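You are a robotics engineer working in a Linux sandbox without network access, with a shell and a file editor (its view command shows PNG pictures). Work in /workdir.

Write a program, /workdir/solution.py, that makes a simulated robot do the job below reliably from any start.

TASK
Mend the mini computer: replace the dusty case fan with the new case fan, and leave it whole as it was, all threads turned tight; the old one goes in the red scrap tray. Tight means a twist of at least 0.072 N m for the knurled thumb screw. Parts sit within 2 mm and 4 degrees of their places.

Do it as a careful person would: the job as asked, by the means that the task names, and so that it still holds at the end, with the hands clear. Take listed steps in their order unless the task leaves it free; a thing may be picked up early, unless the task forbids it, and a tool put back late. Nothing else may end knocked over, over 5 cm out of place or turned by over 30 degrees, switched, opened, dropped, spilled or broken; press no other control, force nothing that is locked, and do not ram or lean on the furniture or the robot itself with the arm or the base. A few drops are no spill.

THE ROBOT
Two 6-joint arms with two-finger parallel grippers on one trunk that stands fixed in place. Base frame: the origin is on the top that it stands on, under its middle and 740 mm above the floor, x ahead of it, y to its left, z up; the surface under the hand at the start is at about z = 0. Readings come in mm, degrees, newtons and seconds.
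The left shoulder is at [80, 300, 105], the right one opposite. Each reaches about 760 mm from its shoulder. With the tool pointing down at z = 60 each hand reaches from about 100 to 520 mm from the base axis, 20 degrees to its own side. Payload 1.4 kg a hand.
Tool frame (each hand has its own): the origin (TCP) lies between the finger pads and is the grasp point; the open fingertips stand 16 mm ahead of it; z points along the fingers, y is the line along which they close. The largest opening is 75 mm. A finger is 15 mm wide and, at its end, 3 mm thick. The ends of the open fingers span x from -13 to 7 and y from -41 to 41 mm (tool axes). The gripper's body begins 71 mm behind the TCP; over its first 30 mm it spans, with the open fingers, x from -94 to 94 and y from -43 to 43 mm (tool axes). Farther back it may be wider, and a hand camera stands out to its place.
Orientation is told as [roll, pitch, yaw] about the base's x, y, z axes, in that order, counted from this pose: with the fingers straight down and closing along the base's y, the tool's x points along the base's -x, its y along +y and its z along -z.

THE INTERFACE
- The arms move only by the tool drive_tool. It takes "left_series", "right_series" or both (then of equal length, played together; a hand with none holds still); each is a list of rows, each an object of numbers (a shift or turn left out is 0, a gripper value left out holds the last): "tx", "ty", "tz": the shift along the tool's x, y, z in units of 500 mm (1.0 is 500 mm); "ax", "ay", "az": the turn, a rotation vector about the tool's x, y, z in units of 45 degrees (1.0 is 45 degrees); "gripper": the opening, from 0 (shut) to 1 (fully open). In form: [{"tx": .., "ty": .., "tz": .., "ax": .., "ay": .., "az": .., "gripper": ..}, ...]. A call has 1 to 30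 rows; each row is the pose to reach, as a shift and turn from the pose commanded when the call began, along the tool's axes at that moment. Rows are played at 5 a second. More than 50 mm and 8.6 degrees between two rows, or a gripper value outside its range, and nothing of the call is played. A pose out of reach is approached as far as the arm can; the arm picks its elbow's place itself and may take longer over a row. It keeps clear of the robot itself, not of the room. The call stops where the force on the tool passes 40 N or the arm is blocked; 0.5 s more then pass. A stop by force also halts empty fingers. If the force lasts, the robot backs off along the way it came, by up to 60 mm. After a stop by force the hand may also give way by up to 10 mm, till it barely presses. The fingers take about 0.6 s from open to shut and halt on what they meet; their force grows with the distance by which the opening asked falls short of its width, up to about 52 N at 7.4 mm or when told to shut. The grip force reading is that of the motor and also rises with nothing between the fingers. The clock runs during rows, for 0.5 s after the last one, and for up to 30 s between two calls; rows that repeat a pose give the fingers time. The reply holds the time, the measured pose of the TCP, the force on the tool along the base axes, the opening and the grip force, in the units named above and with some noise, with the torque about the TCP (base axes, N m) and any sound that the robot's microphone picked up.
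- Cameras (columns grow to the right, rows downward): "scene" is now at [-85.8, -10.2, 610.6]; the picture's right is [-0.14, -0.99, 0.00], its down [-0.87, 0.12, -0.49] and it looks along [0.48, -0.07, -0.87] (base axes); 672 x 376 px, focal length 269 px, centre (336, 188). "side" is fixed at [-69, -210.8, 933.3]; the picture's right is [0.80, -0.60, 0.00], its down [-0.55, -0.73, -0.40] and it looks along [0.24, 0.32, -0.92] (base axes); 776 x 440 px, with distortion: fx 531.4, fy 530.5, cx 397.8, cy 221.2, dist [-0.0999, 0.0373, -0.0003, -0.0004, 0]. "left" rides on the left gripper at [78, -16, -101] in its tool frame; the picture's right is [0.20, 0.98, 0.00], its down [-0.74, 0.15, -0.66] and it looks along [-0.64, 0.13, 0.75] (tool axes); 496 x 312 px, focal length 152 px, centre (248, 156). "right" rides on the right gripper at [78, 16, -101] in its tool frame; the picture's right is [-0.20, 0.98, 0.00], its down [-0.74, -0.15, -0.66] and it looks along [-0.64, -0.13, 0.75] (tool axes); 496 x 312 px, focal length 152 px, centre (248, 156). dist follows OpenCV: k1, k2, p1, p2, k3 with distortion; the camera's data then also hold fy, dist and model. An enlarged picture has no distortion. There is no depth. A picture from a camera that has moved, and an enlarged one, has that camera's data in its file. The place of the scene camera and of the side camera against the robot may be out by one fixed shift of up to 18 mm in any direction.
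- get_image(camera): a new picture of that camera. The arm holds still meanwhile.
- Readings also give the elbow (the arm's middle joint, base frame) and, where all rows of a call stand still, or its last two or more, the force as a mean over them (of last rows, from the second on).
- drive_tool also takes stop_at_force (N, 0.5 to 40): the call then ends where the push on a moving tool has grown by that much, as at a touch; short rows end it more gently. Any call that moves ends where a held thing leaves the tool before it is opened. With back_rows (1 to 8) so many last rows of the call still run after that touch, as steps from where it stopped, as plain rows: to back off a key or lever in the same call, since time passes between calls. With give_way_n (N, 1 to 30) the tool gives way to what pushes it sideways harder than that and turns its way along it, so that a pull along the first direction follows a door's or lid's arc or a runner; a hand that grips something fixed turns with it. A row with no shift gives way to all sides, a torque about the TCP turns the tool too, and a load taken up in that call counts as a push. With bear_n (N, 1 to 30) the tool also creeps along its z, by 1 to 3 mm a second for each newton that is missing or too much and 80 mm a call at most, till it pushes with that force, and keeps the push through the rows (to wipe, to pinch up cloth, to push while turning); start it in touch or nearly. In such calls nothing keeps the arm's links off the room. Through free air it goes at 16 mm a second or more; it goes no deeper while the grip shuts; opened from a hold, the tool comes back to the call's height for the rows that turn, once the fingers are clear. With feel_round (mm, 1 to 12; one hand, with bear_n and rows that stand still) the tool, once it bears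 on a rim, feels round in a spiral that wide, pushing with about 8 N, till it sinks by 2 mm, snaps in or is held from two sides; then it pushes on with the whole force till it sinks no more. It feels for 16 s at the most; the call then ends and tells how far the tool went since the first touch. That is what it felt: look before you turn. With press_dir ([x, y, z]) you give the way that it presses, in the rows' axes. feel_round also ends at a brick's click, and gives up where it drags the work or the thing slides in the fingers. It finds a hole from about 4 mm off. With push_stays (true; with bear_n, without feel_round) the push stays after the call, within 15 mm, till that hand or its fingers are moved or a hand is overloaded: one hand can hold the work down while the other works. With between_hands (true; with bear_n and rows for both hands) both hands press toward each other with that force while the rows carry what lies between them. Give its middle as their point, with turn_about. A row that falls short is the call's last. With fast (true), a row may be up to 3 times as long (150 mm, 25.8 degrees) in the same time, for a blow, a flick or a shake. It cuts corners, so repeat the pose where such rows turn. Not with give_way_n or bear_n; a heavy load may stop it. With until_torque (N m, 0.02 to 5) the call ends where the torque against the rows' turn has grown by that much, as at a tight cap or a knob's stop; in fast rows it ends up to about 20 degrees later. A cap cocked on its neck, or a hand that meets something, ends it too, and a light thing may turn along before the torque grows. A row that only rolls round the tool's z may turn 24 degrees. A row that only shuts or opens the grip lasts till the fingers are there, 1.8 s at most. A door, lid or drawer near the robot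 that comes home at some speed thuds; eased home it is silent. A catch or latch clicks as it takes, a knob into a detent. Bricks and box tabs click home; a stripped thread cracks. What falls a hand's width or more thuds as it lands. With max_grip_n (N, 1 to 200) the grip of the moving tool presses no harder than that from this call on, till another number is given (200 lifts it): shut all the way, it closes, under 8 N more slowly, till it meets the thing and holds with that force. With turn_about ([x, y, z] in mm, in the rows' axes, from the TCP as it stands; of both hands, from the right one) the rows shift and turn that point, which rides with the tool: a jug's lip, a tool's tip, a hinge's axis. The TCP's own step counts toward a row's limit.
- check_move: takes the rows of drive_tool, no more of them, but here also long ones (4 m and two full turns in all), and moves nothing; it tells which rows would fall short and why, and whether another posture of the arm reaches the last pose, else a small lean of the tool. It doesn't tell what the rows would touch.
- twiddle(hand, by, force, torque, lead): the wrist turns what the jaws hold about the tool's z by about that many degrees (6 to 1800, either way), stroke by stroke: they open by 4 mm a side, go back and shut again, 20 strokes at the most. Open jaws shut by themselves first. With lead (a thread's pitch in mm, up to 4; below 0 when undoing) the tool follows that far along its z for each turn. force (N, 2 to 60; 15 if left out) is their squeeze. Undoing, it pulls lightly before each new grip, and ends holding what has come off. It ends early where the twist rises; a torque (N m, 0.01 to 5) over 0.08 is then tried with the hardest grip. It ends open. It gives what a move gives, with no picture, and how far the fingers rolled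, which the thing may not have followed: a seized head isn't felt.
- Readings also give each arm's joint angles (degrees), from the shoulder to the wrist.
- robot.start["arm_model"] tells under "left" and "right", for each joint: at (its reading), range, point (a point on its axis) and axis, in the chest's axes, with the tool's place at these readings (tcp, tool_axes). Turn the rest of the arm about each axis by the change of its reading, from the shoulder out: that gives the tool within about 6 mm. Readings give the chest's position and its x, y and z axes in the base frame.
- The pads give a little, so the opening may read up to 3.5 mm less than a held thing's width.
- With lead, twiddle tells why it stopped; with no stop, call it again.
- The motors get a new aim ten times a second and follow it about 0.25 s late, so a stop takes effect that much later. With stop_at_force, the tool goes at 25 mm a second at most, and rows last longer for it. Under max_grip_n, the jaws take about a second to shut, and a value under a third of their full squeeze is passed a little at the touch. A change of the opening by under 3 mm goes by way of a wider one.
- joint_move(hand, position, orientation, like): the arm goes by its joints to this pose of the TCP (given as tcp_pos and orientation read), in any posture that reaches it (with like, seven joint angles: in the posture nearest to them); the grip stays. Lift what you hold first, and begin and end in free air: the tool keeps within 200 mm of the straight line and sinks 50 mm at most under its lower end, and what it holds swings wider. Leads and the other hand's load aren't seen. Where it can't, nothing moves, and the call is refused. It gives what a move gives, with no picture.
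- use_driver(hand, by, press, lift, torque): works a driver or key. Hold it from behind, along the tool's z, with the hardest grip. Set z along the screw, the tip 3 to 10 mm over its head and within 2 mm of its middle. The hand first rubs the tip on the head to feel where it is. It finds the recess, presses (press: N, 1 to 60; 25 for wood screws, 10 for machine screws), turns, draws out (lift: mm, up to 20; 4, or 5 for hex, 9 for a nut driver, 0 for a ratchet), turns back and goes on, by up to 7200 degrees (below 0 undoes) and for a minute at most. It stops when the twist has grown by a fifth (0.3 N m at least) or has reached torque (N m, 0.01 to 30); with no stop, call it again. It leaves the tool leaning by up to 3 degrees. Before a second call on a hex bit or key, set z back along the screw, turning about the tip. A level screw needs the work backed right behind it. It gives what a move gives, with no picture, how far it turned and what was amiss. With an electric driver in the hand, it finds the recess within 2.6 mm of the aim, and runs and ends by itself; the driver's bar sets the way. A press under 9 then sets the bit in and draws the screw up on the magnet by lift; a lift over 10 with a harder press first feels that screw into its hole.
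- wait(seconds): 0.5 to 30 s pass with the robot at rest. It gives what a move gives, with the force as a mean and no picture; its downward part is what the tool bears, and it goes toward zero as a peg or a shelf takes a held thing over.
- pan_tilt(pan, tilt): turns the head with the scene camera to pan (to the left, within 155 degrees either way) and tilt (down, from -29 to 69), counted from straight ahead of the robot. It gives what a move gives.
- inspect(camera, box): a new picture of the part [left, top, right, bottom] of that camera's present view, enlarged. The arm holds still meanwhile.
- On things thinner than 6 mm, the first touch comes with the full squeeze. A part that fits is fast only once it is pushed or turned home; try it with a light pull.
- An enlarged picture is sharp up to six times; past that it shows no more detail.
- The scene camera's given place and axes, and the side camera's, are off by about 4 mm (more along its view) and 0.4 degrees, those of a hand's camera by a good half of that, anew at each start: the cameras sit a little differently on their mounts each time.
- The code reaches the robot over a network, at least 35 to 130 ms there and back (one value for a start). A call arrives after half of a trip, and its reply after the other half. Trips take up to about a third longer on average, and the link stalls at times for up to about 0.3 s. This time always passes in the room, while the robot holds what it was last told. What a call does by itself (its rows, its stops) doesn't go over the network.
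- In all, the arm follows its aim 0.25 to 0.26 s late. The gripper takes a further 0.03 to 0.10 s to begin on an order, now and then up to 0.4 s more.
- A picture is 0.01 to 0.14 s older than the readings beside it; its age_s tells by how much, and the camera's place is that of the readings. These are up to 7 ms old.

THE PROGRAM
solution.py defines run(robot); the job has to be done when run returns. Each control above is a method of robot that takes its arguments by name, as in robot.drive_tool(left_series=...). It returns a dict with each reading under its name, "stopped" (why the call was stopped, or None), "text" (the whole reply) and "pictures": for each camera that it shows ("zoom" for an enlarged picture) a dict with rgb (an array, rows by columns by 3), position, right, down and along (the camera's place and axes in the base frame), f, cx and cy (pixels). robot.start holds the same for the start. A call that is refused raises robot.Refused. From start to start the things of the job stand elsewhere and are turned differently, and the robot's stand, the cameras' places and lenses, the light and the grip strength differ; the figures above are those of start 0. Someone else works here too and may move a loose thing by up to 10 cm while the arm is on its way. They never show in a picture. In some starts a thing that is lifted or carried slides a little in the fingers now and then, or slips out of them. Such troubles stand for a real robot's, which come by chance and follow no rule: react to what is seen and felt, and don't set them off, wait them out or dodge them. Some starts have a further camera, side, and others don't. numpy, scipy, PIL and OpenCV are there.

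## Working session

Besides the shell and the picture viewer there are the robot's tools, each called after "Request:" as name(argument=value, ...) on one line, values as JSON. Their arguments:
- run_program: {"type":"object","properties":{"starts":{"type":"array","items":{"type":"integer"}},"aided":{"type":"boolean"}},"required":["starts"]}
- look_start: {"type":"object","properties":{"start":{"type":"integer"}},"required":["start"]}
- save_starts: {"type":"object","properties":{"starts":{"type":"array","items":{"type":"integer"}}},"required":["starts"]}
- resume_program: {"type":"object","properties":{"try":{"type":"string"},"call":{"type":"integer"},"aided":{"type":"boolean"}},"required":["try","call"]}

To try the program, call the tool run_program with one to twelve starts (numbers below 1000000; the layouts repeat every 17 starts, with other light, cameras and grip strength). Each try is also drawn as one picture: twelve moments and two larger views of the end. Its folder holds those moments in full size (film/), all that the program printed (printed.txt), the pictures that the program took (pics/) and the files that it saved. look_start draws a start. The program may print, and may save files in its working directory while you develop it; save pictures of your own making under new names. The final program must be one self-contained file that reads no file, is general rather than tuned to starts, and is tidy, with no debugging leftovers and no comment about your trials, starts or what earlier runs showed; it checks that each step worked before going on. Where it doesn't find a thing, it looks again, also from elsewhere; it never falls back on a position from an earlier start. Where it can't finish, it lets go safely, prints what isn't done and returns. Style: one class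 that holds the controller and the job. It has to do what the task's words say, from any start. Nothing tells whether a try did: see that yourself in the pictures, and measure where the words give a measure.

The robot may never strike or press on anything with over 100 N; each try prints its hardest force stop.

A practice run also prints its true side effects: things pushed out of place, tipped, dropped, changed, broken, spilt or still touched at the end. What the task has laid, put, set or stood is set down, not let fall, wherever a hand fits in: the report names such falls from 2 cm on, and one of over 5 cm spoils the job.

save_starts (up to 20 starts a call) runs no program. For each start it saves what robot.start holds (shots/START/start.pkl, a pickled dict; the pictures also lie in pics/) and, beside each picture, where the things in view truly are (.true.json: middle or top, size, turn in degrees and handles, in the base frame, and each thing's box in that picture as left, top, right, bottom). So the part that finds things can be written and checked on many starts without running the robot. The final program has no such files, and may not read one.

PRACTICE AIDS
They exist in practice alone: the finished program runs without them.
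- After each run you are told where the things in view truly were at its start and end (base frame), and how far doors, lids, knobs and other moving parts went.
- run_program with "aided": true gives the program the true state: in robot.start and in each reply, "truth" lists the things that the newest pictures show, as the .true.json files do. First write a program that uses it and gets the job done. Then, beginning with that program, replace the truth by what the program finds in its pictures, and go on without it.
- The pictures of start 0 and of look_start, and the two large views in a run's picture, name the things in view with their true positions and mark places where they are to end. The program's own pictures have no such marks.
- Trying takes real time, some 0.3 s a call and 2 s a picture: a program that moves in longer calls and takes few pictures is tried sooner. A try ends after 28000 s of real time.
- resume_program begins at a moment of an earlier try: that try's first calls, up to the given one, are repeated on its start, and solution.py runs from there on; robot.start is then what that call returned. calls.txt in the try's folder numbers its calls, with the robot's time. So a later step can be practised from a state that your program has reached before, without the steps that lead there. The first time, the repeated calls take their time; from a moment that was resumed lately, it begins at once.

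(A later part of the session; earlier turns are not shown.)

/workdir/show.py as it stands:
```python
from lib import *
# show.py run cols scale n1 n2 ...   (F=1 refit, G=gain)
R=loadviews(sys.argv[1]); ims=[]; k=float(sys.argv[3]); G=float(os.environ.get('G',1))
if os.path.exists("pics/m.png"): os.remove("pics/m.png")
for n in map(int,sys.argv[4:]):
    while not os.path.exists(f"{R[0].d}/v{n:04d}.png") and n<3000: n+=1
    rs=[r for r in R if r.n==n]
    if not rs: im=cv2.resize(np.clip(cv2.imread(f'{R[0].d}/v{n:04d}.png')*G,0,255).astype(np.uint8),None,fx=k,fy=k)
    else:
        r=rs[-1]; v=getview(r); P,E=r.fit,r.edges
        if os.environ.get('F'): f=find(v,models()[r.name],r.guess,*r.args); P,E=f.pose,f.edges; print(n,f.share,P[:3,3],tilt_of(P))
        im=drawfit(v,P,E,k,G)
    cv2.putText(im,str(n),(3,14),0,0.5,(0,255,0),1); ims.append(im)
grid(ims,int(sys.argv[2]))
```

```bash
cd /workdir && V=1 ./L 032_start26/ 524 536 | grep -v "check\|learn" | cut -c1-230; echo; V=1 ./L 032_start26/ 940 1050 | grep -v "check\|learn\|scene\|max_grip\|glide" | cut -c1-170
```

```text
 524 879 fit 524 left new fan r48 share 0.66 hits 96/180 (235.9,34.8,40.8 y177.7 t1.6) d [1.1 0. -0.6 -1.1 -1.1 -1.3] 0.7s
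 525 879 fit 525 left computer r6 share 0.75 hits 234/420 (257.4,22.2,0.4 y-1.1 t0.3) d [0.3 0.2 0.1 0.1 -0.1 0.1] 0.2s
 526 879 fit 526 left computer r18 share 0.71 hits 221/420 (257.5,22.1,0.4 y-1.0 t0.3) d [0.4 0.1 0.2 0. -0.1 0.1] 0.5s
 527 883 . l 4 {'stop_at_force': 22} [237.6,40.2,58.1] F [-1.0,0.8,13.7] Tz 0.1 o 49.0 
 528 884 . l 4 {'stop_at_force': 22} [238.3,38.7,49.6] F [0.3,-0.4,1.9] Tz 0.07 o 49.0 
 529 886 . l 4 {'stop_at_force': 22} [239.3,39.0,43.6] F [-2.2,-1.4,2.0] Tz 0.04 o 49.0 
 530 887 . l 4 {'stop_at_force': 22} [238.9,38.7,40.7] F [-1.1,0.1,14.0] Tz 0.05 o 49.0 
 530 887 feel miss [0. 1.1 2. 0.1 -0.2 -0.]
 531 887 fit 531 left new fan r6 share 0.57 hits 85/180 (236.3,36.1,19.0 y178.8 t0.3) d [0.6 0.1 -0.3 0.2 0.4 -0.1] 0.5s
 532 887 fit 532 left new fan r18 share 0.57 hits 84/180 (236.9,36.3,18.6 y179.4 t0.4) d [1.2 0.3 -0.6 0.5 0.2 0.5] 0.7s
 533 887 fit 533 left new fan r48 share 0.54 hits 78/180 (237.3,36.4,18.5 y178.0 t0.6) d [1.6 0.4 -0.7 0.1 -0.4 -0.9] 0.7s
 533 887 RAISED insert RuntimeError('the new fan is not where it was')
 533 887 TRUTH new[243,42,25]y90; bridg[267,252,7]y2; lid[315,-349,11]y-89; screw[257,-411,13]y100t21; compu[265,30,29]y-90; tray[240,-170,15]y-90
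 534 892 . l 9 [238.8,40.3,90.9] F [0.2,-1.2,-3.9] Tz -0.06 o 49.0 

 940 1480 . r 2 [197.2,-7.3,96.8] F [2.9,4.1,1.6] Tz 0.04 o 27.5 
 940 1480 stroke -> [None,0.05]
 940 1480 TRUTH new[242,45,25]y88; lid[264,32,63]y-92; screw[203,-26,64]y100; compu[263,32,29]y-92; tray[240,-170,15]y-90
 940 1480 STROKE right 1.39 90 -90 {'until_torque': 0.12}
 941 1486 . r 30 [187.8,-11.6,93.5] F [1.4,4.9,0.7] Tz -0.07 o 27.5 
 942 1486 fit 942 right lid r6 share 0.97 hits 385/648 (253.3,24.5,52.2 y-3.0 t0.1) d [-0.6 0.9 0.6 0.2 0. 0.1] 0.3s
 943 1488 . r 5 [187.0,-11.8,92.6] F [2.4,4.4,1.1] Tz 0.07 o 27.5 
 944 1490 . r 5 [186.8,-10.8,93.3] F [-1.6,-3.3,-2.2] Tz 0.05 o 27.5 
 946 1499 . r 26 {'until_torque': 0.12} [195.8,-7.8,96.7] F [4.8,5.1,-3.8] Tz 0.05 o 15.3 
 947 1500 . r 2 [195.8,-6.9,97.3] F [0.8,2.0,-1.4] Tz 0.09 o 27.5 
 947 1500 stroke -> [None,0.05]
 947 1500 TRUTH new[242,46,25]y88; lid[263,33,63]y-92; screw[202,-24,63]y-80; compu[263,32,29]y-92; tray[240,-170,15]y-90
 947 1500 STROKE right 1.04 90 -90 {'until_torque': 0.12}
 948 1507 . r 29 [185.4,-10.2,92.4] F [1.3,2.3,0.7] Tz -0.05 o 27.5 
 949 1507 fit 949 right lid r6 share 0.97 hits 388/648 (252.9,24.1,52.2 y-3.6 t0.0) d [-0.4 -0.2 0. -0.1 -0. -0.6] 0.3s
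 951 1518 . r 26 {'until_torque': 0.12} [197.5,-9.3,94.9] F [1.8,5.0,-2.5] Tz 0.05 o 15.3 
 952 1520 . r 2 [198.1,-8.7,95.8] F [1.3,2.8,-1.4] Tz 0.02 o 27.5 
 952 1520 stroke -> [None,0.05]
 952 1520 TRUTH new[242,44,25]y88; lid[264,32,63]y-92; screw[203,-26,63]y100; compu[264,32,29]y-91; tray[240,-170,15]y-90
 952 1520 STROKE right 0.69 90 -90 {'until_torque': 0.12}
 953 1526 . r 29 [183.6,-9.2,92.7] F [1.7,4.7,0.8] Tz -0.05 o 27.5 
 954 1526 fit 954 right lid r6 share 0.98 hits 391/648 (254.0,23.0,51.5 y-3.0 t0.1) d [1.1 -1.1 -0.6 -0.1 -0. 0.7] 0.3s
 955 1528 . r 5 [188.1,-12.8,92.5] F [-1.0,-2.5,-2.8] Tz 0.0 o 27.5 
 957 1533 . r 26 {'until_torque': 0.12} [187.4,-10.6,90.9] F [1.1,5.3,4.1] Tz -0.18 o 15.6 !! stopped in row 8 (right hand): the torque grew by the amount asked; the comm
 958 1534 . r 2 [188.3,-10.9,90.5] F [0.4,3.9,0.9] Tz -0.04 o 27.5 
 958 1534 stroke -> [stopped in row 8 (right hand): the torque grew by the amount asked; the commanded pose is now the measured one,-0.18]
 958 1534 TRUTH new[242,44,25]y88; lid[264,32,63]y-92; screw[203,-26,63]y53; compu[264,32,29]y-91; tray[240,-170,15]y-90
 958 1534 STROKE right 0 12 -12 
 959 1537 . r 9 [190.2,-11.1,89.9] F [-2.0,-2.7,-0.8] Tz 0.05 o 27.5 
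 960 1537 fit 960 right lid r6 share 0.74 hits 84/648 (253.4,23.5,50.5 y-2.7 t0.3) d [-0.6 0.3 -1.2 -0. 0.3 0.2] 0.3s
 961 1537 fit 961 right lid r18 share 0.73 hits 82/648 (253.2,23.4,50.7 y-2.6 t0.5) d [-0.8 0.2 -1. 0. 0.5 0.3] 0.4s
 962 1539 . r 5 [189.2,-9.7,89.0] F [-2.0,-6.5,-1.7] Tz 0.04 o 27.5 
 964 1542 . r 4 [190.9,-9.4,90.4] F [2.0,3.1,-0.6] Tz 0.23 o 15.6 
 965 1543 . r 2 [190.0,-8.8,91.0] F [2.2,5.5,1.6] Tz 0.06 o 27.5 
 965 1543 stroke -> [None,0.23]
 965 1543 TRUTH new[242,44,25]y88; lid[264,32,63]y-92; screw[203,-26,63]y46; compu[264,32,29]y-91; tray[240,-170,15]y-90
 965 1543 STROKE right 0 12 -12 
 966 1545 . r 8 [187.8,-9.0,89.9] F [-0.7,-4.6,-1.7] Tz -0.01 o 27.5 
 967 1545 fit 967 right lid r6 share 0.73 hits 83/648 (253.7,23.5,50.6 y-2.8 t0.5) d [0.2 0.1 -0.4 -0.1 0.2 -0.] 0.2s
 968 1545 fit 968 right lid r18 share 0.71 hits 81/648 (253.8,23.6,50.2 y-2.8 t0.4) d [0.3 0.2 -0.7 -0.1 0.1 -0.1] 0.4s
 970 1549 . r 4 [191.3,-9.7,90.8] F [3.2,4.9,0.0] Tz 0.14 o 15.6 
 971 1550 . r 2 [191.1,-9.2,90.9] F [-0.8,3.2,-0.4] Tz 0.06 o 27.5 
 971 1550 stroke -> [None,0.14]
 971 1550 TRUTH new[242,44,25]y88; lid[264,32,63]y-92; screw[203,-26,63]y40; compu[264,32,29]y-91; tray[240,-170,15]y-90
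 972 1551 . r 4 [194.5,-8.8,93.0] F [2.9,4.9,0.9] Tz 0.07 o 27.5 
 972 1551 RAISED tighten_screw RuntimeError('the thumb screw is not tight yet')
 972 1551 TRUTH new[242,44,25]y88; lid[264,32,63]y-92; screw[203,-26,63]y40; compu[264,32,29]y-91; tray[240,-170,15]y-90
 973 1552 . r 2 [193.7,-8.1,92.3] F [4.0,5.6,0.2] Tz 0.02 o 33.7 
 974 1554 . r 7 [193.9,-10.1,117.3] F [-0.8,-2.0,-3.1] Tz 0.06 o 33.7 
 974 1554 TIGHTEN_SCREW 
 974 1554 SURVEY 
 975 1561 . r 30 [280.0,-414.3,193.4] F [-1.2,1.2,-4.0] Tz -0.03 o 33.7 
 976 1566 . r 24 [62.3,-647.3,194.7] F [-0.4,7.1,-4.7] Tz -0.08 o 33.7 
 979 1566 screw_rise -> 0.09
 979 1566 TRUTH new[242,44,25]y88; lid[264,32,63]y-92; screw[203,-26,63]y40
 979 1566 STROKE right 0.09 90 -90 {'until_torque': 0.12}
 980 1568 . r 2 [62.2,-647.4,194.9] F [0.5,1.3,-1.3] Tz -0.06 o 30.6 
 981 1575 . r 30 [301.7,-256.7,192.5] F [4.4,0.3,3.0] Tz -0.03 o 30.6 
 982 1581 . r 25 [189.5,-10.9,113.3] F [-0.1,0.0,2.2] Tz -0.02 o 30.6 
 983 1581 fit 983 right lid r6 share 0.96 hits 395/648 (255.5,23.4,52.4 y-3.1 t0.2) d [0.3 -0.8 1.1 -0.1 -0.1 -0.1] 0.4s
 984 1583 . r 5 [187.9,-11.3,106.1] F [1.0,1.6,0.9] Tz 0.04 o 30.6 
 985 1584 . r 4 {'stop_at_force': 22} [188.5,-12.1,100.8] F [0.3,2.0,2.3] Tz 0.01 o 30.6 
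 986 1585 . r 4 {'stop_at_force': 22} [189.1,-12.1,94.9] F [-1.8,0.4,2.5] Tz 0.04 o 30.6 
 987 1586 . r 3 {'stop_at_force': 22} [189.3,-12.4,90.4] F [0.2,0.3,1.4] Tz 0.02 o 30.6 
 987 1586 feel miss [0.2 -0. -0.1 -0.1 -0. 0.1]
 988 1586 fit 988 right lid r6 share 0.97 hits 384/648 (253.2,23.9,52.4 y-2.7 t0.1) d [-1.9 0.1 0.1 0. 0.2 0.2] 0.3s
 989 1588 . r 5 [186.7,-11.4,90.9] F [1.7,1.5,-1.7] Tz 0.01 o 30.6 
 990 1590 . r 5 [185.7,-12.2,91.9] F [1.3,3.2,-0.1] Tz -0.03 o 30.6 
 992 1593 . r 26 {'until_torque': 0.12} [186.4,-12.4,91.7] F [-0.1,4.9,2.8] Tz -0.25 o 15.6 !! stopped in row 3 (right hand): the torque grew by the amount asked; the com
 993 1594 . r 2 [186.8,-12.1,91.4] F [1.4,3.9,0.3] Tz -0.02 o 26.5 
 993 1594 stroke -> [stopped in row 3 (right hand): the torque grew by the amount asked; the commanded pose is now the measured one,-0.25]
 993 1594 TRUTH new[242,44,25]y88; lid[264,32,63]y-92; screw[203,-26,63]y40; compu[264,31,29]y-91; tray[240,-170,15]y-90
 993 1594 STROKE right 0 12 -12 
 994 1597 . r 15 [188.9,-9.7,90.6] F [-0.2,0.3,2.1] Tz 0.06 o 26.5 
 995 1597 fit 995 right lid r6 share 0.72 hits 82/648 (253.7,23.8,51.4 y-2.7 t0.3) d [-0.1 0.1 -0.9 0. 0.3 0.2] 0.3s
 996 1597 fit 996 right lid r18 share 0.73 hits 83/648 (253.7,23.9,51.2 y-2.7 t0.3) d [-0.1 0.2 -1.2 -0. 0.3 0.2] 0.4s
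 997 1600 . r 5 [189.6,-9.4,88.5] F [-1.7,-2.6,0.6] Tz 0.04 o 26.5 
 998 1601 . r 5 [189.5,-8.5,89.6] F [-0.9,1.5,-1.5] Tz 0.01 o 26.5 
1000 1604 . r 4 [191.0,-9.9,90.3] F [1.3,3.0,0.2] Tz 0.17 o 15.6 
1001 1605 . r 2 [190.2,-9.3,90.9] F [3.5,4.9,2.3] Tz 0.04 o 26.5 
1001 1605 stroke -> [None,0.17]
1001 1605 TRUTH new[242,44,25]y88; lid[264,32,63]y-92; screw[203,-26,63]y40; compu[264,31,29]y-91; tray[240,-170,15]y-90
1001 1605 STROKE right 0 12 -12 
1002 1607 . r 8 [186.8,-8.7,90.2] F [3.3,5.8,1.0] Tz -0.05 o 26.5 
1003 1607 fit 1003 right lid r6 share 0.73 hits 82/648 (254.2,23.8,51.7 y-2.9 t0.1) d [0.3 -0.1 0.2 -0. -0.1 -0.2] 0.3s
1004 1607 fit 1004 right lid r18 share 0.72 hits 82/648 (254.2,23.8,51.6 y-2.9 t0.1) d [0.4 -0. 0.1 -0. -0.1 -0.2] 0.5s
1005 1610 . r 5 [189.9,-9.5,90.2] F [-1.3,-3.6,-1.1] Tz 0.04 o 26.5 
1007 1612 . r 4 [191.3,-9.9,91.1] F [0.7,1.2,-2.3] Tz 0.15 o 15.6 
1008 1614 . r 2 [190.3,-8.9,91.5] F [-0.1,0.2,-1.3] Tz 0.03 o 26.5 
1008 1614 stroke -> [None,0.15]
1008 1614 TRUTH new[242,44,25]y88; lid[264,32,63]y-92; screw[203,-26,63]y39; compu[264,31,29]y-91; tray[240,-170,15]y-90
1009 1615 . r 4 [193.4,-7.5,93.3] F [2.3,5.3,0.7] Tz 0.06 o 26.5 
1009 1615 RAISED tighten_screw RuntimeError('the thumb screw is not tight yet')
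1009 1615 TRUTH new[242,44,25]y88; lid[264,32,63]y-92; screw[203,-26,63]y39; compu[264,31,29]y-91; tray[240,-170,15]y-90
1010 1616 . r 2 [193.5,-8.0,93.2] F [2.6,6.0,2.1] Tz 0.03 o 32.6 
1011 1618 . r 6 [193.0,-10.1,115.1] F [0.6,1.1,-3.0] Tz 0.09 o 32.6 
1011 1618 TIGHTEN_SCREW 
1011 1618 SURVEY 
1012 1624 . r 30 [282.5,-415.4,195.3] F [0.2,-0.1,-0.4] Tz -0.01 o 32.6 
1013 1630 . r 24 [60.6,-643.6,195.9] F [0.4,6.5,-4.5] Tz -0.02 o 32.6 
1016 1630 screw_rise -> 0.05
1016 1630 TRUTH new[242,44,25]y88; lid[264,32,63]y-92; screw[203,-26,63]y39
1016 1630 STROKE right 0.05 90 -90 {'until_torque': 0.12}
1017 1632 . r 2 [61.7,-643.5,195.6] F [-0.3,2.3,-1.0] Tz 0.07 o 29.6 
1018 1639 . r 30 [297.8,-243.6,193.7] F [1.2,0.2,-1.7] Tz -0.01 o 29.6 
1019 1644 . r 24 [188.4,-13.7,112.4] F [-0.5,-1.5,1.8] Tz -0.05 o 29.6 
1020 1644 fit 1020 right lid r6 share 0.97 hits 397/648 (256.7,23.4,52.9 y-3.1 t0.3) d [1.6 -0.5 1.5 0. -0.2 -0.2] 0.2s
1021 1646 . r 5 [189.9,-12.7,105.9] F [0.0,0.7,1.8] Tz -0.04 o 29.6 
1022 1648 . r 4 {'stop_at_force': 22} [189.8,-12.7,99.9] F [-1.2,-0.7,1.4] Tz 0.02 o 29.6 
1023 1649 . r 4 {'stop_at_force': 22} [189.1,-13.8,93.0] F [1.1,3.0,1.1] Tz 0.01 o 29.6 
1024 1650 . r 3 {'stop_at_force': 22} [189.9,-13.8,90.4] F [-2.0,-1.5,-0.3] Tz 0.01 o 29.6 
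1024 1650 feel miss [-0. -1.3 -0.2 -0.2 0.1 -0.1]
1025 1650 fit 1025 right lid r6 share 0.97 hits 387/648 (253.6,23.7,52.5 y-2.7 t0.1) d [-2.4 0.1 -0. 0. 0.1 0.3] 0.4s
1026 1652 . r 5 [186.6,-13.2,91.4] F [2.6,5.6,0.9] Tz -0.01 o 29.6 
1027 1654 . r 5 [186.9,-14.2,90.6] F [-1.6,-4.7,-2.6] Tz -0.04 o 29.6 
1029 1656 . r 26 {'until_torque': 0.12} [187.6,-13.4,90.6] F [0.0,4.6,3.1] Tz -0.23 o 15.6 !! stopped in row 3 (right hand): the torque grew by the amount asked; the comm
1030 1658 . r 2 [187.9,-13.1,90.4] F [1.4,3.8,1.4] Tz -0.04 o 26.5 
1030 1658 stroke -> [stopped in row 3 (right hand): the torque grew by the amount asked; the commanded pose is now the measured one,-0.23]
1030 1658 TRUTH new[242,44,25]y89; lid[264,32,63]y-92; screw[203,-26,63]y39; compu[264,31,29]y-91; tray[240,-170,15]y-90
1030 1658 STROKE right 0 12 -12 
1031 1661 . r 15 [189.5,-10.4,90.2] F [-3.2,-4.1,-1.5] Tz 0.02 o 26.5 
1032 1661 fit 1032 right lid r6 share 0.72 hits 81/648 (254.1,23.4,51.3 y-2.7 t0.3) d [0. -0.1 -1. 0. 0.4 0.1] 0.3s
1033 1661 fit 1033 right lid r18 share 0.72 hits 81/648 (254.2,23.5,51.0 y-2.7 t0.2) d [0.1 -0. -1.4 -0. 0.3 0.1] 0.4s
1035 1665 . r 4 [190.0,-9.9,90.8] F [1.3,2.7,0.8] Tz 0.19 o 15.6 
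1036 1666 . r 2 [189.4,-8.9,90.5] F [0.2,1.6,-1.1] Tz 0.01 o 27.5 
1036 1666 stroke -> [None,0.19]
1036 1666 TRUTH new[242,44,25]y89; lid[264,32,63]y-92; screw[203,-26,63]y39; compu[264,31,29]y-91; tray[240,-170,15]y-90
1036 1666 STROKE right 0 12 -12 
1037 1668 . r 8 [187.6,-9.4,89.3] F [1.3,1.4,-1.0] Tz -0.05 o 27.5 
1038 1668 fit 1038 right lid r6 share 0.71 hits 80/648 (253.9,24.4,51.8 y-2.7 t0.3) d [-0.3 1. 0.2 0.1 -0.1 -0.] 0.3s
1039 1668 fit 1039 right lid r18 share 0.71 hits 81/648 (254.0,24.4,51.6 y-2.7 t0.2) d [-0.2 1. -0. 0.1 -0.2 -0.1] 0.5s
1040 1671 . r 5 [189.6,-8.4,89.6] F [0.5,1.0,-1.7] Tz 0.03 o 27.5 
1042 1674 . r 4 [191.3,-8.9,90.4] F [1.3,3.8,-0.9] Tz 0.18 o 15.6 
1043 1675 . r 2 [190.6,-8.2,91.2] F [0.4,0.5,-2.8] Tz 0.01 o 27.5 
1043 1675 stroke -> [None,0.18]
1043 1675 TRUTH new[242,44,25]y88; lid[264,32,63]y-92; screw[203,-26,63]y38; compu[264,31,29]y-91; tray[240,-170,15]y-90
1044 1676 . r 4 [193.8,-6.1,92.0] F [3.0,6.1,0.8] Tz 0.05 o 27.5 
1044 1676 SURVEY 
1045 1683 . r 30 [286.6,-396.3,193.7] F [-0.5,0.2,1.6] Tz -0.06 o 27.5 
1046 1688 . r 25 [62.0,-644.7,195.2] F [-0.8,6.6,-4.8] Tz -0.03 o 27.5 
1049 1688 screw_rise -> 0.04
1049 1688 TRUTH new[242,44,25]y88; lid[264,32,63]y-92; screw[203,-26,63]y38
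1049 1688 STEP 11 look the work over
1049 1688 SURVEY 
```

```bash
cd /workdir && V=1 ./L 032_start23/ 735 790 | grep -v "check\|learn\|scene\|max_grip\|glide" | cut -c1-220
```

```text
 735 1260 fit 735 right lid r6 share 0.98 hits 404/648 (263.2,-22.2,51.5 y8.1 t0.5) d [1.1 -0.6 -0.4 -0. 0.1 0.8] 0.3s
 736 1262 . r 5 [223.3,-78.0,89.5] F [-3.7,-3.5,-2.4] Tz -0.01 o 27.6 
 738 1272 . r 26 {'until_torque': 0.12} [226.7,-87.1,88.8] F [3.0,4.5,-1.3] Tz 0.1 o 15.6 
 739 1273 . r 2 [227.0,-85.9,90.5] F [1.2,2.6,-0.9] Tz 0.03 o 27.6 
 739 1273 stroke -> [None,0.10]
 739 1273 TRUTH new[253,-20,25]y9; lid[276,-29,63]y-81; screw[227,-97,64]y92; dusty[239,-219,9]y-90; compu[276,-29,29]y-81; tray[240,-220,15]y-90
 739 1273 STROKE right 1.12 90 -90 {'until_torque': 0.12}
 740 1280 . r 29 [221.8,-77.0,90.1] F [2.6,3.9,0.9] Tz -0.06 o 27.6 
 741 1280 fit 741 right lid r6 share 0.98 hits 401/648 (265.6,-22.8,52.1 y9.7 t0.4) d [2.2 -0.8 0.4 -0. -0.1 1.5] 0.3s
 742 1281 . r 5 [226.8,-81.5,90.1] F [-3.7,-3.8,-2.4] Tz -0.06 o 27.6 
 743 1283 . r 5 [225.9,-79.8,89.9] F [1.6,2.3,0.9] Tz -0.05 o 27.6 
 745 1293 . r 26 {'until_torque': 0.12} [230.3,-89.7,89.1] F [4.2,3.2,-0.4] Tz 0.04 o 15.4 
 746 1294 . r 2 [230.8,-88.6,90.5] F [3.3,1.4,0.4] Tz 0.06 o 27.4 
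 746 1294 stroke -> [None,0.04]
 746 1294 TRUTH new[254,-22,25]y10; lid[278,-30,63]y-80; screw[230,-99,63]y-86; dusty[239,-219,9]y-90; compu[277,-30,29]y-80; tray[240,-220,15]y-90
 746 1294 STROKE right 0.77 90 -90 {'until_torque': 0.12}
 747 1300 . r 29 [227.4,-78.4,90.4] F [1.6,3.3,1.6] Tz -0.02 o 27.4 
 748 1300 fit 748 right lid r6 share 0.98 hits 402/648 (267.6,-24.4,52.3 y10.8 t0.3) d [2. -1.6 0.1 0.1 0. 1.1] 0.3s
 749 1302 . r 5 [230.2,-81.8,91.0] F [0.8,3.8,1.2] Tz 0.0 o 27.4 
 750 1304 . r 5 [231.1,-83.2,90.4] F [0.6,3.5,0.5] Tz 0.0 o 27.4 
 752 1312 . r 26 {'until_torque': 0.12} [232.7,-91.5,88.8] F [3.9,2.9,0.3] Tz 0.11 o 15.6 
 753 1313 . r 2 [232.9,-91.2,89.8] F [1.8,2.3,-0.3] Tz 0.09 o 26.4 
 753 1313 stroke -> [None,0.11]
 753 1313 TRUTH new[255,-24,25]y12; lid[279,-31,63]y-78; screw[233,-101,63]y95; dusty[239,-219,9]y-90; compu[279,-31,29]y-78; tray[240,-220,15]y-90
 753 1313 STROKE right 0.42 90 -90 {'until_torque': 0.12}
 754 1319 . r 29 [230.1,-81.7,89.2] F [2.6,1.1,1.1] Tz -0.07 o 26.4 
 755 1319 fit 755 right lid r6 share 0.98 hits 400/648 (268.6,-26.3,51.5 y12.2 t0.5) d [1. -1.9 -0.7 -0.3 0.1 1.5] 0.3s
 756 1321 . r 5 [233.7,-86.2,87.8] F [-2.3,-1.8,-0.4] Tz -0.03 o 26.4 
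 757 1323 . r 5 [233.0,-85.1,89.5] F [-2.1,-3.2,-2.2] Tz 0.01 o 26.4 
 759 1328 . r 26 {'until_torque': 0.12} [234.2,-87.2,88.3] F [2.9,4.5,2.7] Tz -0.19 o 15.6 !! stopped in row 7 (right hand): the torque grew by the amount asked; the commanded pose is now the measured one
 760 1329 . r 2 [235.3,-87.0,88.4] F [1.0,2.6,0.3] Tz -0.09 o 26.4 
 760 1329 stroke -> [stopped in row 7 (right hand): the torque grew by the amount asked; the commanded pose is now the measured one,-0.19]
 760 1329 TRUTH new[255,-24,25]y12; lid[279,-31,63]y-78; screw[233,-101,63]y56; dusty[239,-219,9]y-90; compu[279,-31,29]y-78; tray[240,-220,15]y-90
 760 1329 STROKE right 0 12 -12 
 761 1331 . r 10 [235.7,-90.8,86.1] F [-4.3,-4.7,-1.3] Tz 0.07 o 26.4 
 762 1331 fit 762 right lid r6 share 0.94 hits 229/648 (267.8,-26.5,51.7 y12.2 t0.2) d [-0.9 -0.4 -0. 0.3 -0.1 -0.] 0.3s
 764 1334 . r 4 [236.3,-91.2,86.2] F [0.4,2.2,-1.7] Tz 0.32 o 15.6 
 765 1336 . r 2 [236.8,-91.2,86.6] F [-0.8,-0.9,-2.2] Tz 0.05 o 26.4 
 765 1336 stroke -> [None,0.32]
 765 1336 TRUTH new[255,-24,25]y12; lid[279,-32,63]y-78; screw[233,-101,63]y42; compu[279,-31,29]y-78; tray[240,-220,15]y-90
 765 1336 STROKE right 0 12 -12 
 766 1338 . r 8 [234.3,-90.0,85.9] F [4.1,4.1,1.0] Tz -0.08 o 26.4 
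 767 1338 fit 767 right lid r6 share 0.95 hits 229/648 (268.3,-25.3,51.8 y12.2 t0.3) d [0.4 1.2 0. 0.3 -0.2 0.1] 0.3s
 768 1340 . r 5 [234.6,-88.7,86.7] F [0.0,-0.6,-2.7] Tz 0.06 o 26.4 
 770 1343 . r 4 [236.1,-91.4,86.4] F [-4.1,-2.1,-0.4] Tz 0.27 o 15.6 
 771 1344 . r 2 [236.4,-91.5,86.5] F [1.5,0.2,-1.5] Tz 0.05 o 26.4 
 771 1344 stroke -> [None,0.27]
 771 1344 TRUTH new[255,-24,25]y12; lid[279,-32,63]y-78; screw[233,-101,63]y41; compu[279,-31,29]y-78; tray[240,-220,15]y-90
 772 1345 . r 4 [236.3,-92.3,88.4] F [2.1,4.8,0.6] Tz 0.07 o 26.4 
 772 1345 SURVEY 
 773 1352 . r 30 [218.1,-482.1,192.3] F [0.4,-1.0,2.4] Tz -0.04 o 26.4 
 774 1357 . r 21 [40.0,-639.3,190.2] F [0.3,6.1,-4.5] Tz -0.08 o 26.4 
 777 1357 screw_rise -> -0.14
 777 1357 TRUTH new[255,-24,25]y12; lid[279,-32,63]y-78; screw[233,-101,63]y41; dusty[239,-219,9]y-90
 777 1357 STEP 11 look the work over
 777 1357 SURVEY 
 780 1357 END
 780 1357 TRUTH new[255,-24,25]y12; lid[279,-32,63]y-78; screw[233,-101,63]y41; dusty[239,-219,9]y-90
```

```bash
cd /workdir && ./L 032_start26/ 495 524 | grep -v "check\|learn" | cut -c1-150;  V=1 ./L 032_start19/ 423 500 | grep -v "check\|learn\| \. " | cut -c1-190; G=1.5 python show.py 032_start26/ 3 1 503 507 522 531 532 533
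```

```text
 498 856 feel miss [0.2 -0.3 -1.5 0.1 0.2 0.]
 499 856 fit 499 left new fan r6 share 0.88 hits 130/272 (197.0,152.4,18.3 y56.8 t0.3) d [-1.3 -1.2 -0.1 -0.2 -0.2 0.2] 0.4s
 499 856 TRUTH new[203,157,25]y-32; duct[112,109,5]y-179; lid[315,-349,11]y-89; screw[257,-411,13]y100t21; compu[265,30,29]y-90
 501 864 INSERT left 
 502 864 fit 502 left new fan r6 share 0.75 hits 111/272 (236.0,35.6,69.2 y178.7 t0.6) d [0.4 0. -0.3 -0.5 -0.2 -0.3] 0.4s
 503 864 fit 503 left new fan r18 share 0.67 hits 100/272 (236.3,35.7,69.0 y178.9 t0.3) d [0.7 0.2 -0.6 -0.2 -0.3 -0.1] 0.7s
 504 864 fit 504 left new fan r48 share 0.69 hits 100/272 (237.1,35.8,68.1 y178.8 t0.8) d [1.6 0.3 -1.4 -0.6 0.2 -0.3] 0.8s
 505 864 fit 505 left computer r6 share 0.75 hits 261/420 (257.1,21.9,0.5 y-0.8 t0.6) d [0.7 -0.8 -0. -0.5 0. 0.1] 0.3s
 506 864 fit 506 left computer r18 share 0.73 hits 250/420 (257.3,22.0,0.6 y-0.8 t0.5) d [0.9 -0.7 0.1 -0.4 -0.2 0.1] 0.4s
 507 868 glide miss [0.4 1. -1.6 0.3 0. -0.]
 508 868 fit 508 left new fan r6 share 0.82 hits 122/180 (234.0,35.5,46.0 y179.5 t0.4) d [-1.9 -0.2 1.4 0.5 -0.2 0.5] 0.4s
 509 868 fit 509 left computer r6 share 0.73 hits 234/420 (257.5,22.2,0.5 y-1.0 t0.5) d [0.3 0.1 0.2 -0. -0.1 -0.1] 0.3s
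 510 868 fit 510 left computer r18 share 0.71 hits 226/420 (257.7,22.2,0.7 y-0.9 t0.5) d [0.4 0.1 0.4 -0. -0.3 0.] 0.5s
 511 871 glide miss [0.2 0.6 -0.1 0.1 -0.1 -0.1]
 512 871 fit 512 left new fan r6 share 0.79 hits 118/180 (236.4,35.6,40.9 y179.0 t0.2) d [0.3 0. -0.2 0.1 -0.1 0.1] 0.4s
 513 871 fit 513 left new fan r18 share 0.78 hits 115/180 (235.5,35.5,41.5 y178.8 t0.3) d [-0.6 -0.1 0.4 -0. 0.1 -0.1] 0.6s
 514 871 fit 514 left new fan r48 share 0.65 hits 95/272 (238.6,36.1,38.7 y179.1 t1.8) d [2.5 0.6 -2.5 0.1 1.8 0.2] 0.8s
 515 871 fit 515 left computer r6 share 0.75 hits 237/420 (257.1,22.5,-0.1 y-0.9 t0.1) d [-0.5 0.1 -0.3 0.2 -0.1 0.1] 0.3s
 516 871 fit 516 left computer r18 share 0.71 hits 223/420 (257.3,22.3,0.1 y-1.0 t0.3) d [-0.3 -0.1 -0.2 0.1 -0.2 0.] 0.5s
 517 876 glide miss [0.3 -1.8 2. -0.4 -0. 0.]
 518 876 fit 518 left new fan r6 share 0.80 hits 119/180 (235.4,32.9,43.2 y179.0 t0.6) d [-0.3 -0. 0.2 -0.1 0.1 -0.1] 0.5s
 519 876 fit 519 left computer r6 share 0.74 hits 236/420 (257.0,21.8,0.4 y-1.1 t0.4) d [-0.2 -0.7 0.5 -0.3 0.1 -0.2] 0.2s
 520 876 fit 520 left computer r18 share 0.71 hits 223/420 (257.3,21.6,0.6 y-1.1 t0.4) d [0.1 -0.9 0.6 -0.3 -0.2 -0.2] 0.4s
 521 879 glide miss [-0.6 0.2 0.2 0.1 0.2 0.1]
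 522 879 fit 522 left new fan r6 share 0.80 hits 118/180 (235.0,34.8,41.2 y179.0 t0.3) d [0.2 0. -0.1 -0. -0.1 0.] 0.4s
 523 879 fit 523 left new fan r18 share 0.77 hits 114/180 (234.2,34.7,41.7 y178.8 t0.5) d [-0.5 -0.1 0.4 -0.2 0. -0.2] 0.7s
 524 879 fit 524 left new fan r48 share 0.66 hits 96/180 (235.9,34.8,40.8 y177.7 t1.6) d [1.1 0. -0.6 -1.1 -1.1 -1.3] 0.7s
 434 811 feel HELD [-3.1 1.5 6.2 0.2 0.5 0.]
 434 811 LET_GO left 
 437 816 glide miss [-1.2 0.5 0.4 -0. 0.1 -0.1]
 437 816 BUILD_IN new fan 
 437 816 SURVEY 
 440 827 fit 440 scene lid r9 share 0.96 hits 434/648 (298.2,-280.5,-2.1 y0.0 t0.2) d [0. 0. -0.1 -0. -0. -0.] 0.5s
 441 827 fit 441 scene computer r9 share 0.95 hits 401/420 (272.1,29.5,0.5 y0.2 t0.2) d [0.3 0.2 0.6 0.2 0. 0.] 0.4s
 442 827 fit 442 scene scrap tray r9 share 0.86 hits 101/236 (242.0,-118.8,7.6 y88.8 t2.0) d [-0.3 0.1 0.4 -0.1 0.1 -0.1] 0.2s
 443 827 fit 443 scene new fan r9 share 0.04 hits 7/272 (263.9,164.5,-5.5 y-0.8 t0.6) d [3.2 -5. 0.3 0.2 -0. -0.8] 0.4s
 444 827 fit 444 scene new fan r24 share 0.17 hits 31/272 (286.9,139.3,1.7 y-0.0 t1.5) d [26.1 -30.3 7.5 -0.2 -2.1 -0.1] 0.7s
 444 827 SEARCH new fan [0,20,40,58] 
 445 827 fit 445 scene new fan r300 share 0.57 hits 102/180 (40.3,-119.2,8.8 y0.3 t2.8) d [-199.7 160.8 8.8 -2.6 -1.1 0.3] 2.3s
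 445 827 fit 445 scene new fan r300 share 0.62 hits 111/272 (384.4,381.7,1.5 y-19.0 t2.6) d [144.4 101.7 1.5 0.9 -2.5 -19.] 2.3s
 446 827 fit 446 scene new fan r20 share 0.26 hits 47/272 (378.9,378.9,5.0 y-23.4 t4.4) d [-5.5 -2.7 3.4 -2. -1.4 -4.4] 0.6s
 446 827 fit 446 scene dusty fan r20 share 0.23 hits 44/280 (381.3,382.3,3.3 y-25.6 t9.3) d [-3.2 0.6 1.8 5.3 -4.8 -6.9] 0.7s
 447 827 fit 447 scene new fan r20 share 0.54 hits 98/180 (34.0,-111.4,39.3 y-0.1 t1.0) d [-6.3 7.7 30.5 1.6 1.3 -0.5] 0.7s
 447 827 fit 447 scene dusty fan r20 share 0.53 hits 99/188 (34.2,-111.6,38.6 y-0.1 t0.9) d [-6.1 7.6 29.9 1.7 1.1 -0.4] 0.5s
 447 827 fit 445 scene new fan r300 share 0.57 hits 103/180 (37.3,-115.8,23.2 y0.2 t1.0) d [-202.7 164.2 3.2 -1. -0.1 0.2] 2.1s
 447 827 fit 445 scene new fan r300 share 0.61 hits 110/272 (370.4,370.7,19.1 y-18.9 t1.3) d [130.4 90.7 -0.9 -0. -1.3 -18.9] 2.2s
 448 827 fit 448 scene new fan r20 share 0.20 hits 36/180 (362.8,368.2,23.2 y-15.7 t5.3) d [-7.6 -2.5 4.1 4.6 4.3 3.3] 0.7s
 448 827 fit 448 scene dusty fan r20 share 0.26 hits 49/280 (385.2,376.6,8.2 y-8.7 t14.4) d [14.8 5.9 -10.9 11.1 10.7 11.1] 0.7s
 449 827 fit 449 scene new fan r20 share 0.54 hits 98/180 (34.0,-111.4,39.3 y-0.1 t0.7) d [-3.3 4.4 16.2 0.4 0.3 -0.3] 0.7s
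 449 827 fit 449 scene dusty fan r20 share 0.53 hits 99/188 (34.1,-111.5,38.8 y-0.1 t0.6) d [-3.2 4.3 15.6 0.4 0.1 -0.3] 0.6s
 449 827 fit 445 scene new fan r300 share 0.58 hits 104/180 (34.5,-112.5,36.7 y0.1 t1.6) d [-205.5 167.5 -3.3 1.3 0.9 0.1] 2.2s
 449 827 fit 445 scene new fan r300 share 0.59 hits 106/272 (356.4,359.7,36.7 y-17.9 t1.0) d [116.4 79.7 -3.3 -1. 0.4 -17.9] 2.3s
 450 827 fit 450 scene new fan r20 share 0.23 hits 41/272 (346.9,352.6,48.8 y-18.0 t1.3) d [-9.5 -7.1 12.1 0.1 0.5 -0.1] 0.6s
 450 827 fit 450 scene dusty fan r20 share 0.27 hits 51/280 (360.9,358.8,36.7 y-6.6 t16.5) d [4.5 -0.9 -0. 7. 14.9 11.4] 0.7s
 451 827 fit 451 scene new fan r20 share 0.53 hits 96/180 (33.9,-111.3,39.6 y-0.2 t0.7) d [-0.6 1.1 3. -2. -0.6 -0.3] 0.7s
 451 827 fit 451 scene dusty fan r20 share 0.52 hits 97/188 (34.1,-111.4,39.1 y-0.1 t0.6) d [-0.4 1. 2.4 -1.9 -0.8 -0.2] 0.6s
 451 827 fit 445 scene new fan r300 share 0.57 hits 102/272 (438.1,14.3,58.0 y-34.3 t6.7) d [198.1 294.3 -0. 3.2 6.1 -34.2] 2.1s
 451 827 fit 445 scene new fan r300 share 0.55 hits 99/272 (343.8,349.5,52.5 y6.6 t1.8) d [103.8 69.5 -5.5 -0.7 1.6 6.5] 2.2s
 452 827 fit 452 scene new fan r20 share 0.53 hits 96/272 (405.4,13.7,91.4 y-31.7 t16.1) d [-32.7 -0.6 33.4 2.4 9.6 2.5] 0.6s
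 452 827 fit 452 scene dusty fan r20 share 0.48 hits 90/280 (404.2,13.6,92.6 y-31.6 t16.2) d [-33.9 -0.7 34.6 2.4 9.7 2.6] 0.7s
 453 827 fit 453 scene new fan r20 share 0.25 hits 46/272 (337.2,344.2,62.1 y9.4 t5.8) d [-6.7 -5.3 9.5 -1.2 3.9 2.8] 0.6s
 453 827 fit 453 scene dusty fan r20 share 0.26 hits 49/280 (339.6,346.7,58.3 y-0.3 t4.1) d [-4.3 -2.8 5.8 -2.2 1.3 -6.9] 0.7s
 455 864 fit 455 left new fan r300 share 0.00 hits 0/272 (240.0,-280.0,0.0 y-0.0 t0.0) d [0. 0. 0. 0. 0. 0.] 2.3s
 455 864 fit 455 left new fan r300 share 0.52 hits 94/272 (371.6,489.5,10.1 y0.8 t3.4) d [131.6 209.5 10.1 3.2 1.3 0.9] 2.3s
 456 864 fit 456 left new fan r20 share 0.46 hits 83/272 (364.3,486.2,14.3 y-1.7 t4.1) d [-7.3 -3.3 4.2 -4.8 -5. -2.6] 0.8s
 456 864 fit 456 left dusty fan r20 share 0.41 hits 76/280 (366.8,487.6,11.7 y-0.2 t1.1) d [-4.8 -1.9 1.6 -2.9 -2.3 -1.2] 0.7s
 457 864 fit 457 left new fan r20 share 0.00 hits 0/272 (240.0,-280.0,0.0 y-0.0 t0.0) d [0. 0. 0. 0. 0. 0.] 0.5s
 457 864 fit 457 left dusty fan r20 share 0.00 hits 0/188 (240.0,-280.0,0.0 y-0.0 t0.0) d [0. 0. 0. 0. 0. 0.] 0.4s
 457 864 fit 455 left new fan r300 share 0.00 hits 0/272 (240.0,-280.0,20.0 y-0.0 t0.0) d [0. 0. 0. 0. 0. 0.] 2.0s
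 457 864 fit 455 left new fan r300 share 0.56 hits 101/272 (366.8,486.1,17.2 y0.6 t4.2) d [126.8 206.1 -2.8 1.9 3.8 0.7] 2.5s
 458 864 fit 458 left new fan r20 share 0.45 hits 80/272 (369.5,488.9,9.6 y1.8 t5.2) d [2.8 2.7 -7.6 1.1 0.5 1.2] 0.8s
 458 864 fit 458 left dusty fan r20 share 0.41 hits 77/280 (367.6,488.0,11.0 y0.2 t1.0) d [0.8 1.9 -6.2 -0.8 -3.8 -0.6] 0.7s
 459 864 fit 459 left new fan r20 share 0.00 hits 0/272 (240.0,-280.0,20.0 y-0.0 t0.0) d [0. 0. 0. 0. 0. 0.] 0.4s
 459 864 fit 459 left dusty fan r20 share 0.00 hits 0/188 (240.0,-280.0,20.0 y-0.0 t0.0) d [0. 0. 0. 0. 0. 0.] 0.4s
 459 864 fit 455 left new fan r300 share 0.00 hits 0/272 (240.0,-280.0,40.0 y-0.0 t0.0) d [0. 0. 0. 0. 0. 0.] 2.5s
 459 864 fit 455 left new fan r300 share 0.56 hits 101/272 (443.2,214.0,50.6 y-55.7 t8.8) d [203.2 -66. 10.6 -9.2 0.2 -55.3] 2.5s
 460 864 fit 460 left new fan r20 share 0.42 hits 76/272 (433.1,220.1,58.6 y-56.3 t11.6) d [-10.1 6. 8.1 -3.1 -0. -0.2] 0.6s
 460 864 fit 460 left dusty fan r20 share 0.36 hits 67/280 (433.8,219.7,58.1 y-56.4 t11.8) d [-9.4 5.7 7.5 -3.3 -0.1 -0.3] 0.7s
 461 864 fit 461 left new fan r20 share 0.00 hits 0/272 (240.0,-280.0,40.0 y-0.0 t0.0) d [0. 0. 0. 0. 0. 0.] 0.5s
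 461 864 fit 461 left dusty fan r20 share 0.00 hits 0/188 (240.0,-280.0,40.0 y-0.0 t0.0) d [0. 0. 0. 0. 0. 0.] 0.5s
 461 864 fit 455 left new fan r300 share 0.00 hits 0/272 (240.0,-280.0,58.0 y-0.0 t0.0) d [0. 0. 0. 0. 0. 0.] 2.1s
 461 864 fit 455 left new fan r300 share 0.59 hits 107/272 (435.2,218.9,57.0 y-56.2 t10.6) d [195.2 -61.1 -1. -11. 1. -55.7] 2.5s
 462 864 fit 462 left new fan r20 share 0.42 hits 76/272 (433.1,219.2,59.0 y-53.8 t8.7) d [-2.1 0.3 2. 1.5 -1.1 2.3] 0.7s
 462 864 fit 462 left dusty fan r20 share 0.37 hits 69/280 (436.7,217.9,56.0 y-55.6 t10.8) d [1.5 -1. -1. -1. -1.3 0.9] 0.7s
 463 864 fit 463 left new fan r20 share 0.00 hits 0/272 (240.0,-280.0,58.0 y-0.0 t0.0) d [0. 0. 0. 0. 0. 0.] 0.4s
 463 864 fit 463 left dusty fan r20 share 0.00 hits 0/188 (240.0,-280.0,58.0 y-0.0 t0.0) d [0. 0. 0. 0. 0. 0.] 0.4s
 465 897 fit 465 left new fan r300 share 0.50 hits 89/180 (336.8,17.0,-9.2 y-3.9 t6.7) d [96.8 297. -9.2 4.9 4.5 -3.7] 2.4s
 465 897 fit 465 left new fan r300 share 0.48 hits 86/272 (282.7,491.0,7.8 y1.5 t3.3) d [42.7 211. 7.8 3. 1.2 1.5] 2.6s
 466 897 fit 466 left new fan r20 share 0.45 hits 82/272 (334.2,22.9,0.3 y-0.8 t2.2) d [-2.6 5.9 9.4 -3.5 -2.8 3.] 0.7s
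 466 897 fit 466 left dusty fan r20 share 0.50 hits 94/280 (351.0,6.1,-26.6 y1.7 t6.0) d [14.2 -10.9 -17.4 1. -6.1 5.] 0.6s
 467 897 fit 467 left new fan r20 share 0.39 hits 71/272 (283.2,493.3,5.7 y1.8 t5.0) d [0.5 2.3 -2.2 1.6 0.7 0.4] 0.5s
 467 897 fit 467 left dusty fan r20 share 0.39 hits 73/188 (307.1,488.4,14.8 y2.7 t10.3) d [24.4 -2.6 6.9 6.6 2.3 1.4] 0.6s
 467 897 fit 465 left new fan r300 share 0.51 hits 93/272 (307.5,10.0,14.5 y-5.9 t4.7) d [67.5 290. -5.5 2.6 4. -5.8] 2.4s
 467 897 fit 465 left new fan r300 share 0.59 hits 107/180 (255.1,56.8,27.3 y16.5 t0.8) d [15.1 -223.2 7.3 0.3 -0.7 16.5] 2.6s
 468 897 fit 468 left new fan r20 share 0.76 hits 137/180 (257.6,50.1,17.1 y16.0 t0.7) d [2.5 -6.8 -10.2 0.2 0.3 -0.5] 0.7s
 468 897 fit 468 left dusty fan r20 share 0.61 hits 115/188 (257.3,50.6,17.9 y16.0 t0.8) d [2.2 -6.2 -9.5 0.4 0.5 -0.6] 0.7s
 471 920 misfit -> [21.10,3.94]
 497 920 plan -> [left,(0.0,0.0,19.5 y180.0 t0.0),(250.2,41.5,20.6 y-179.8 t0.2)]
 497 920 PICK left new fan (0.0,0.0,19.5 y180.0 t0.0) 
```

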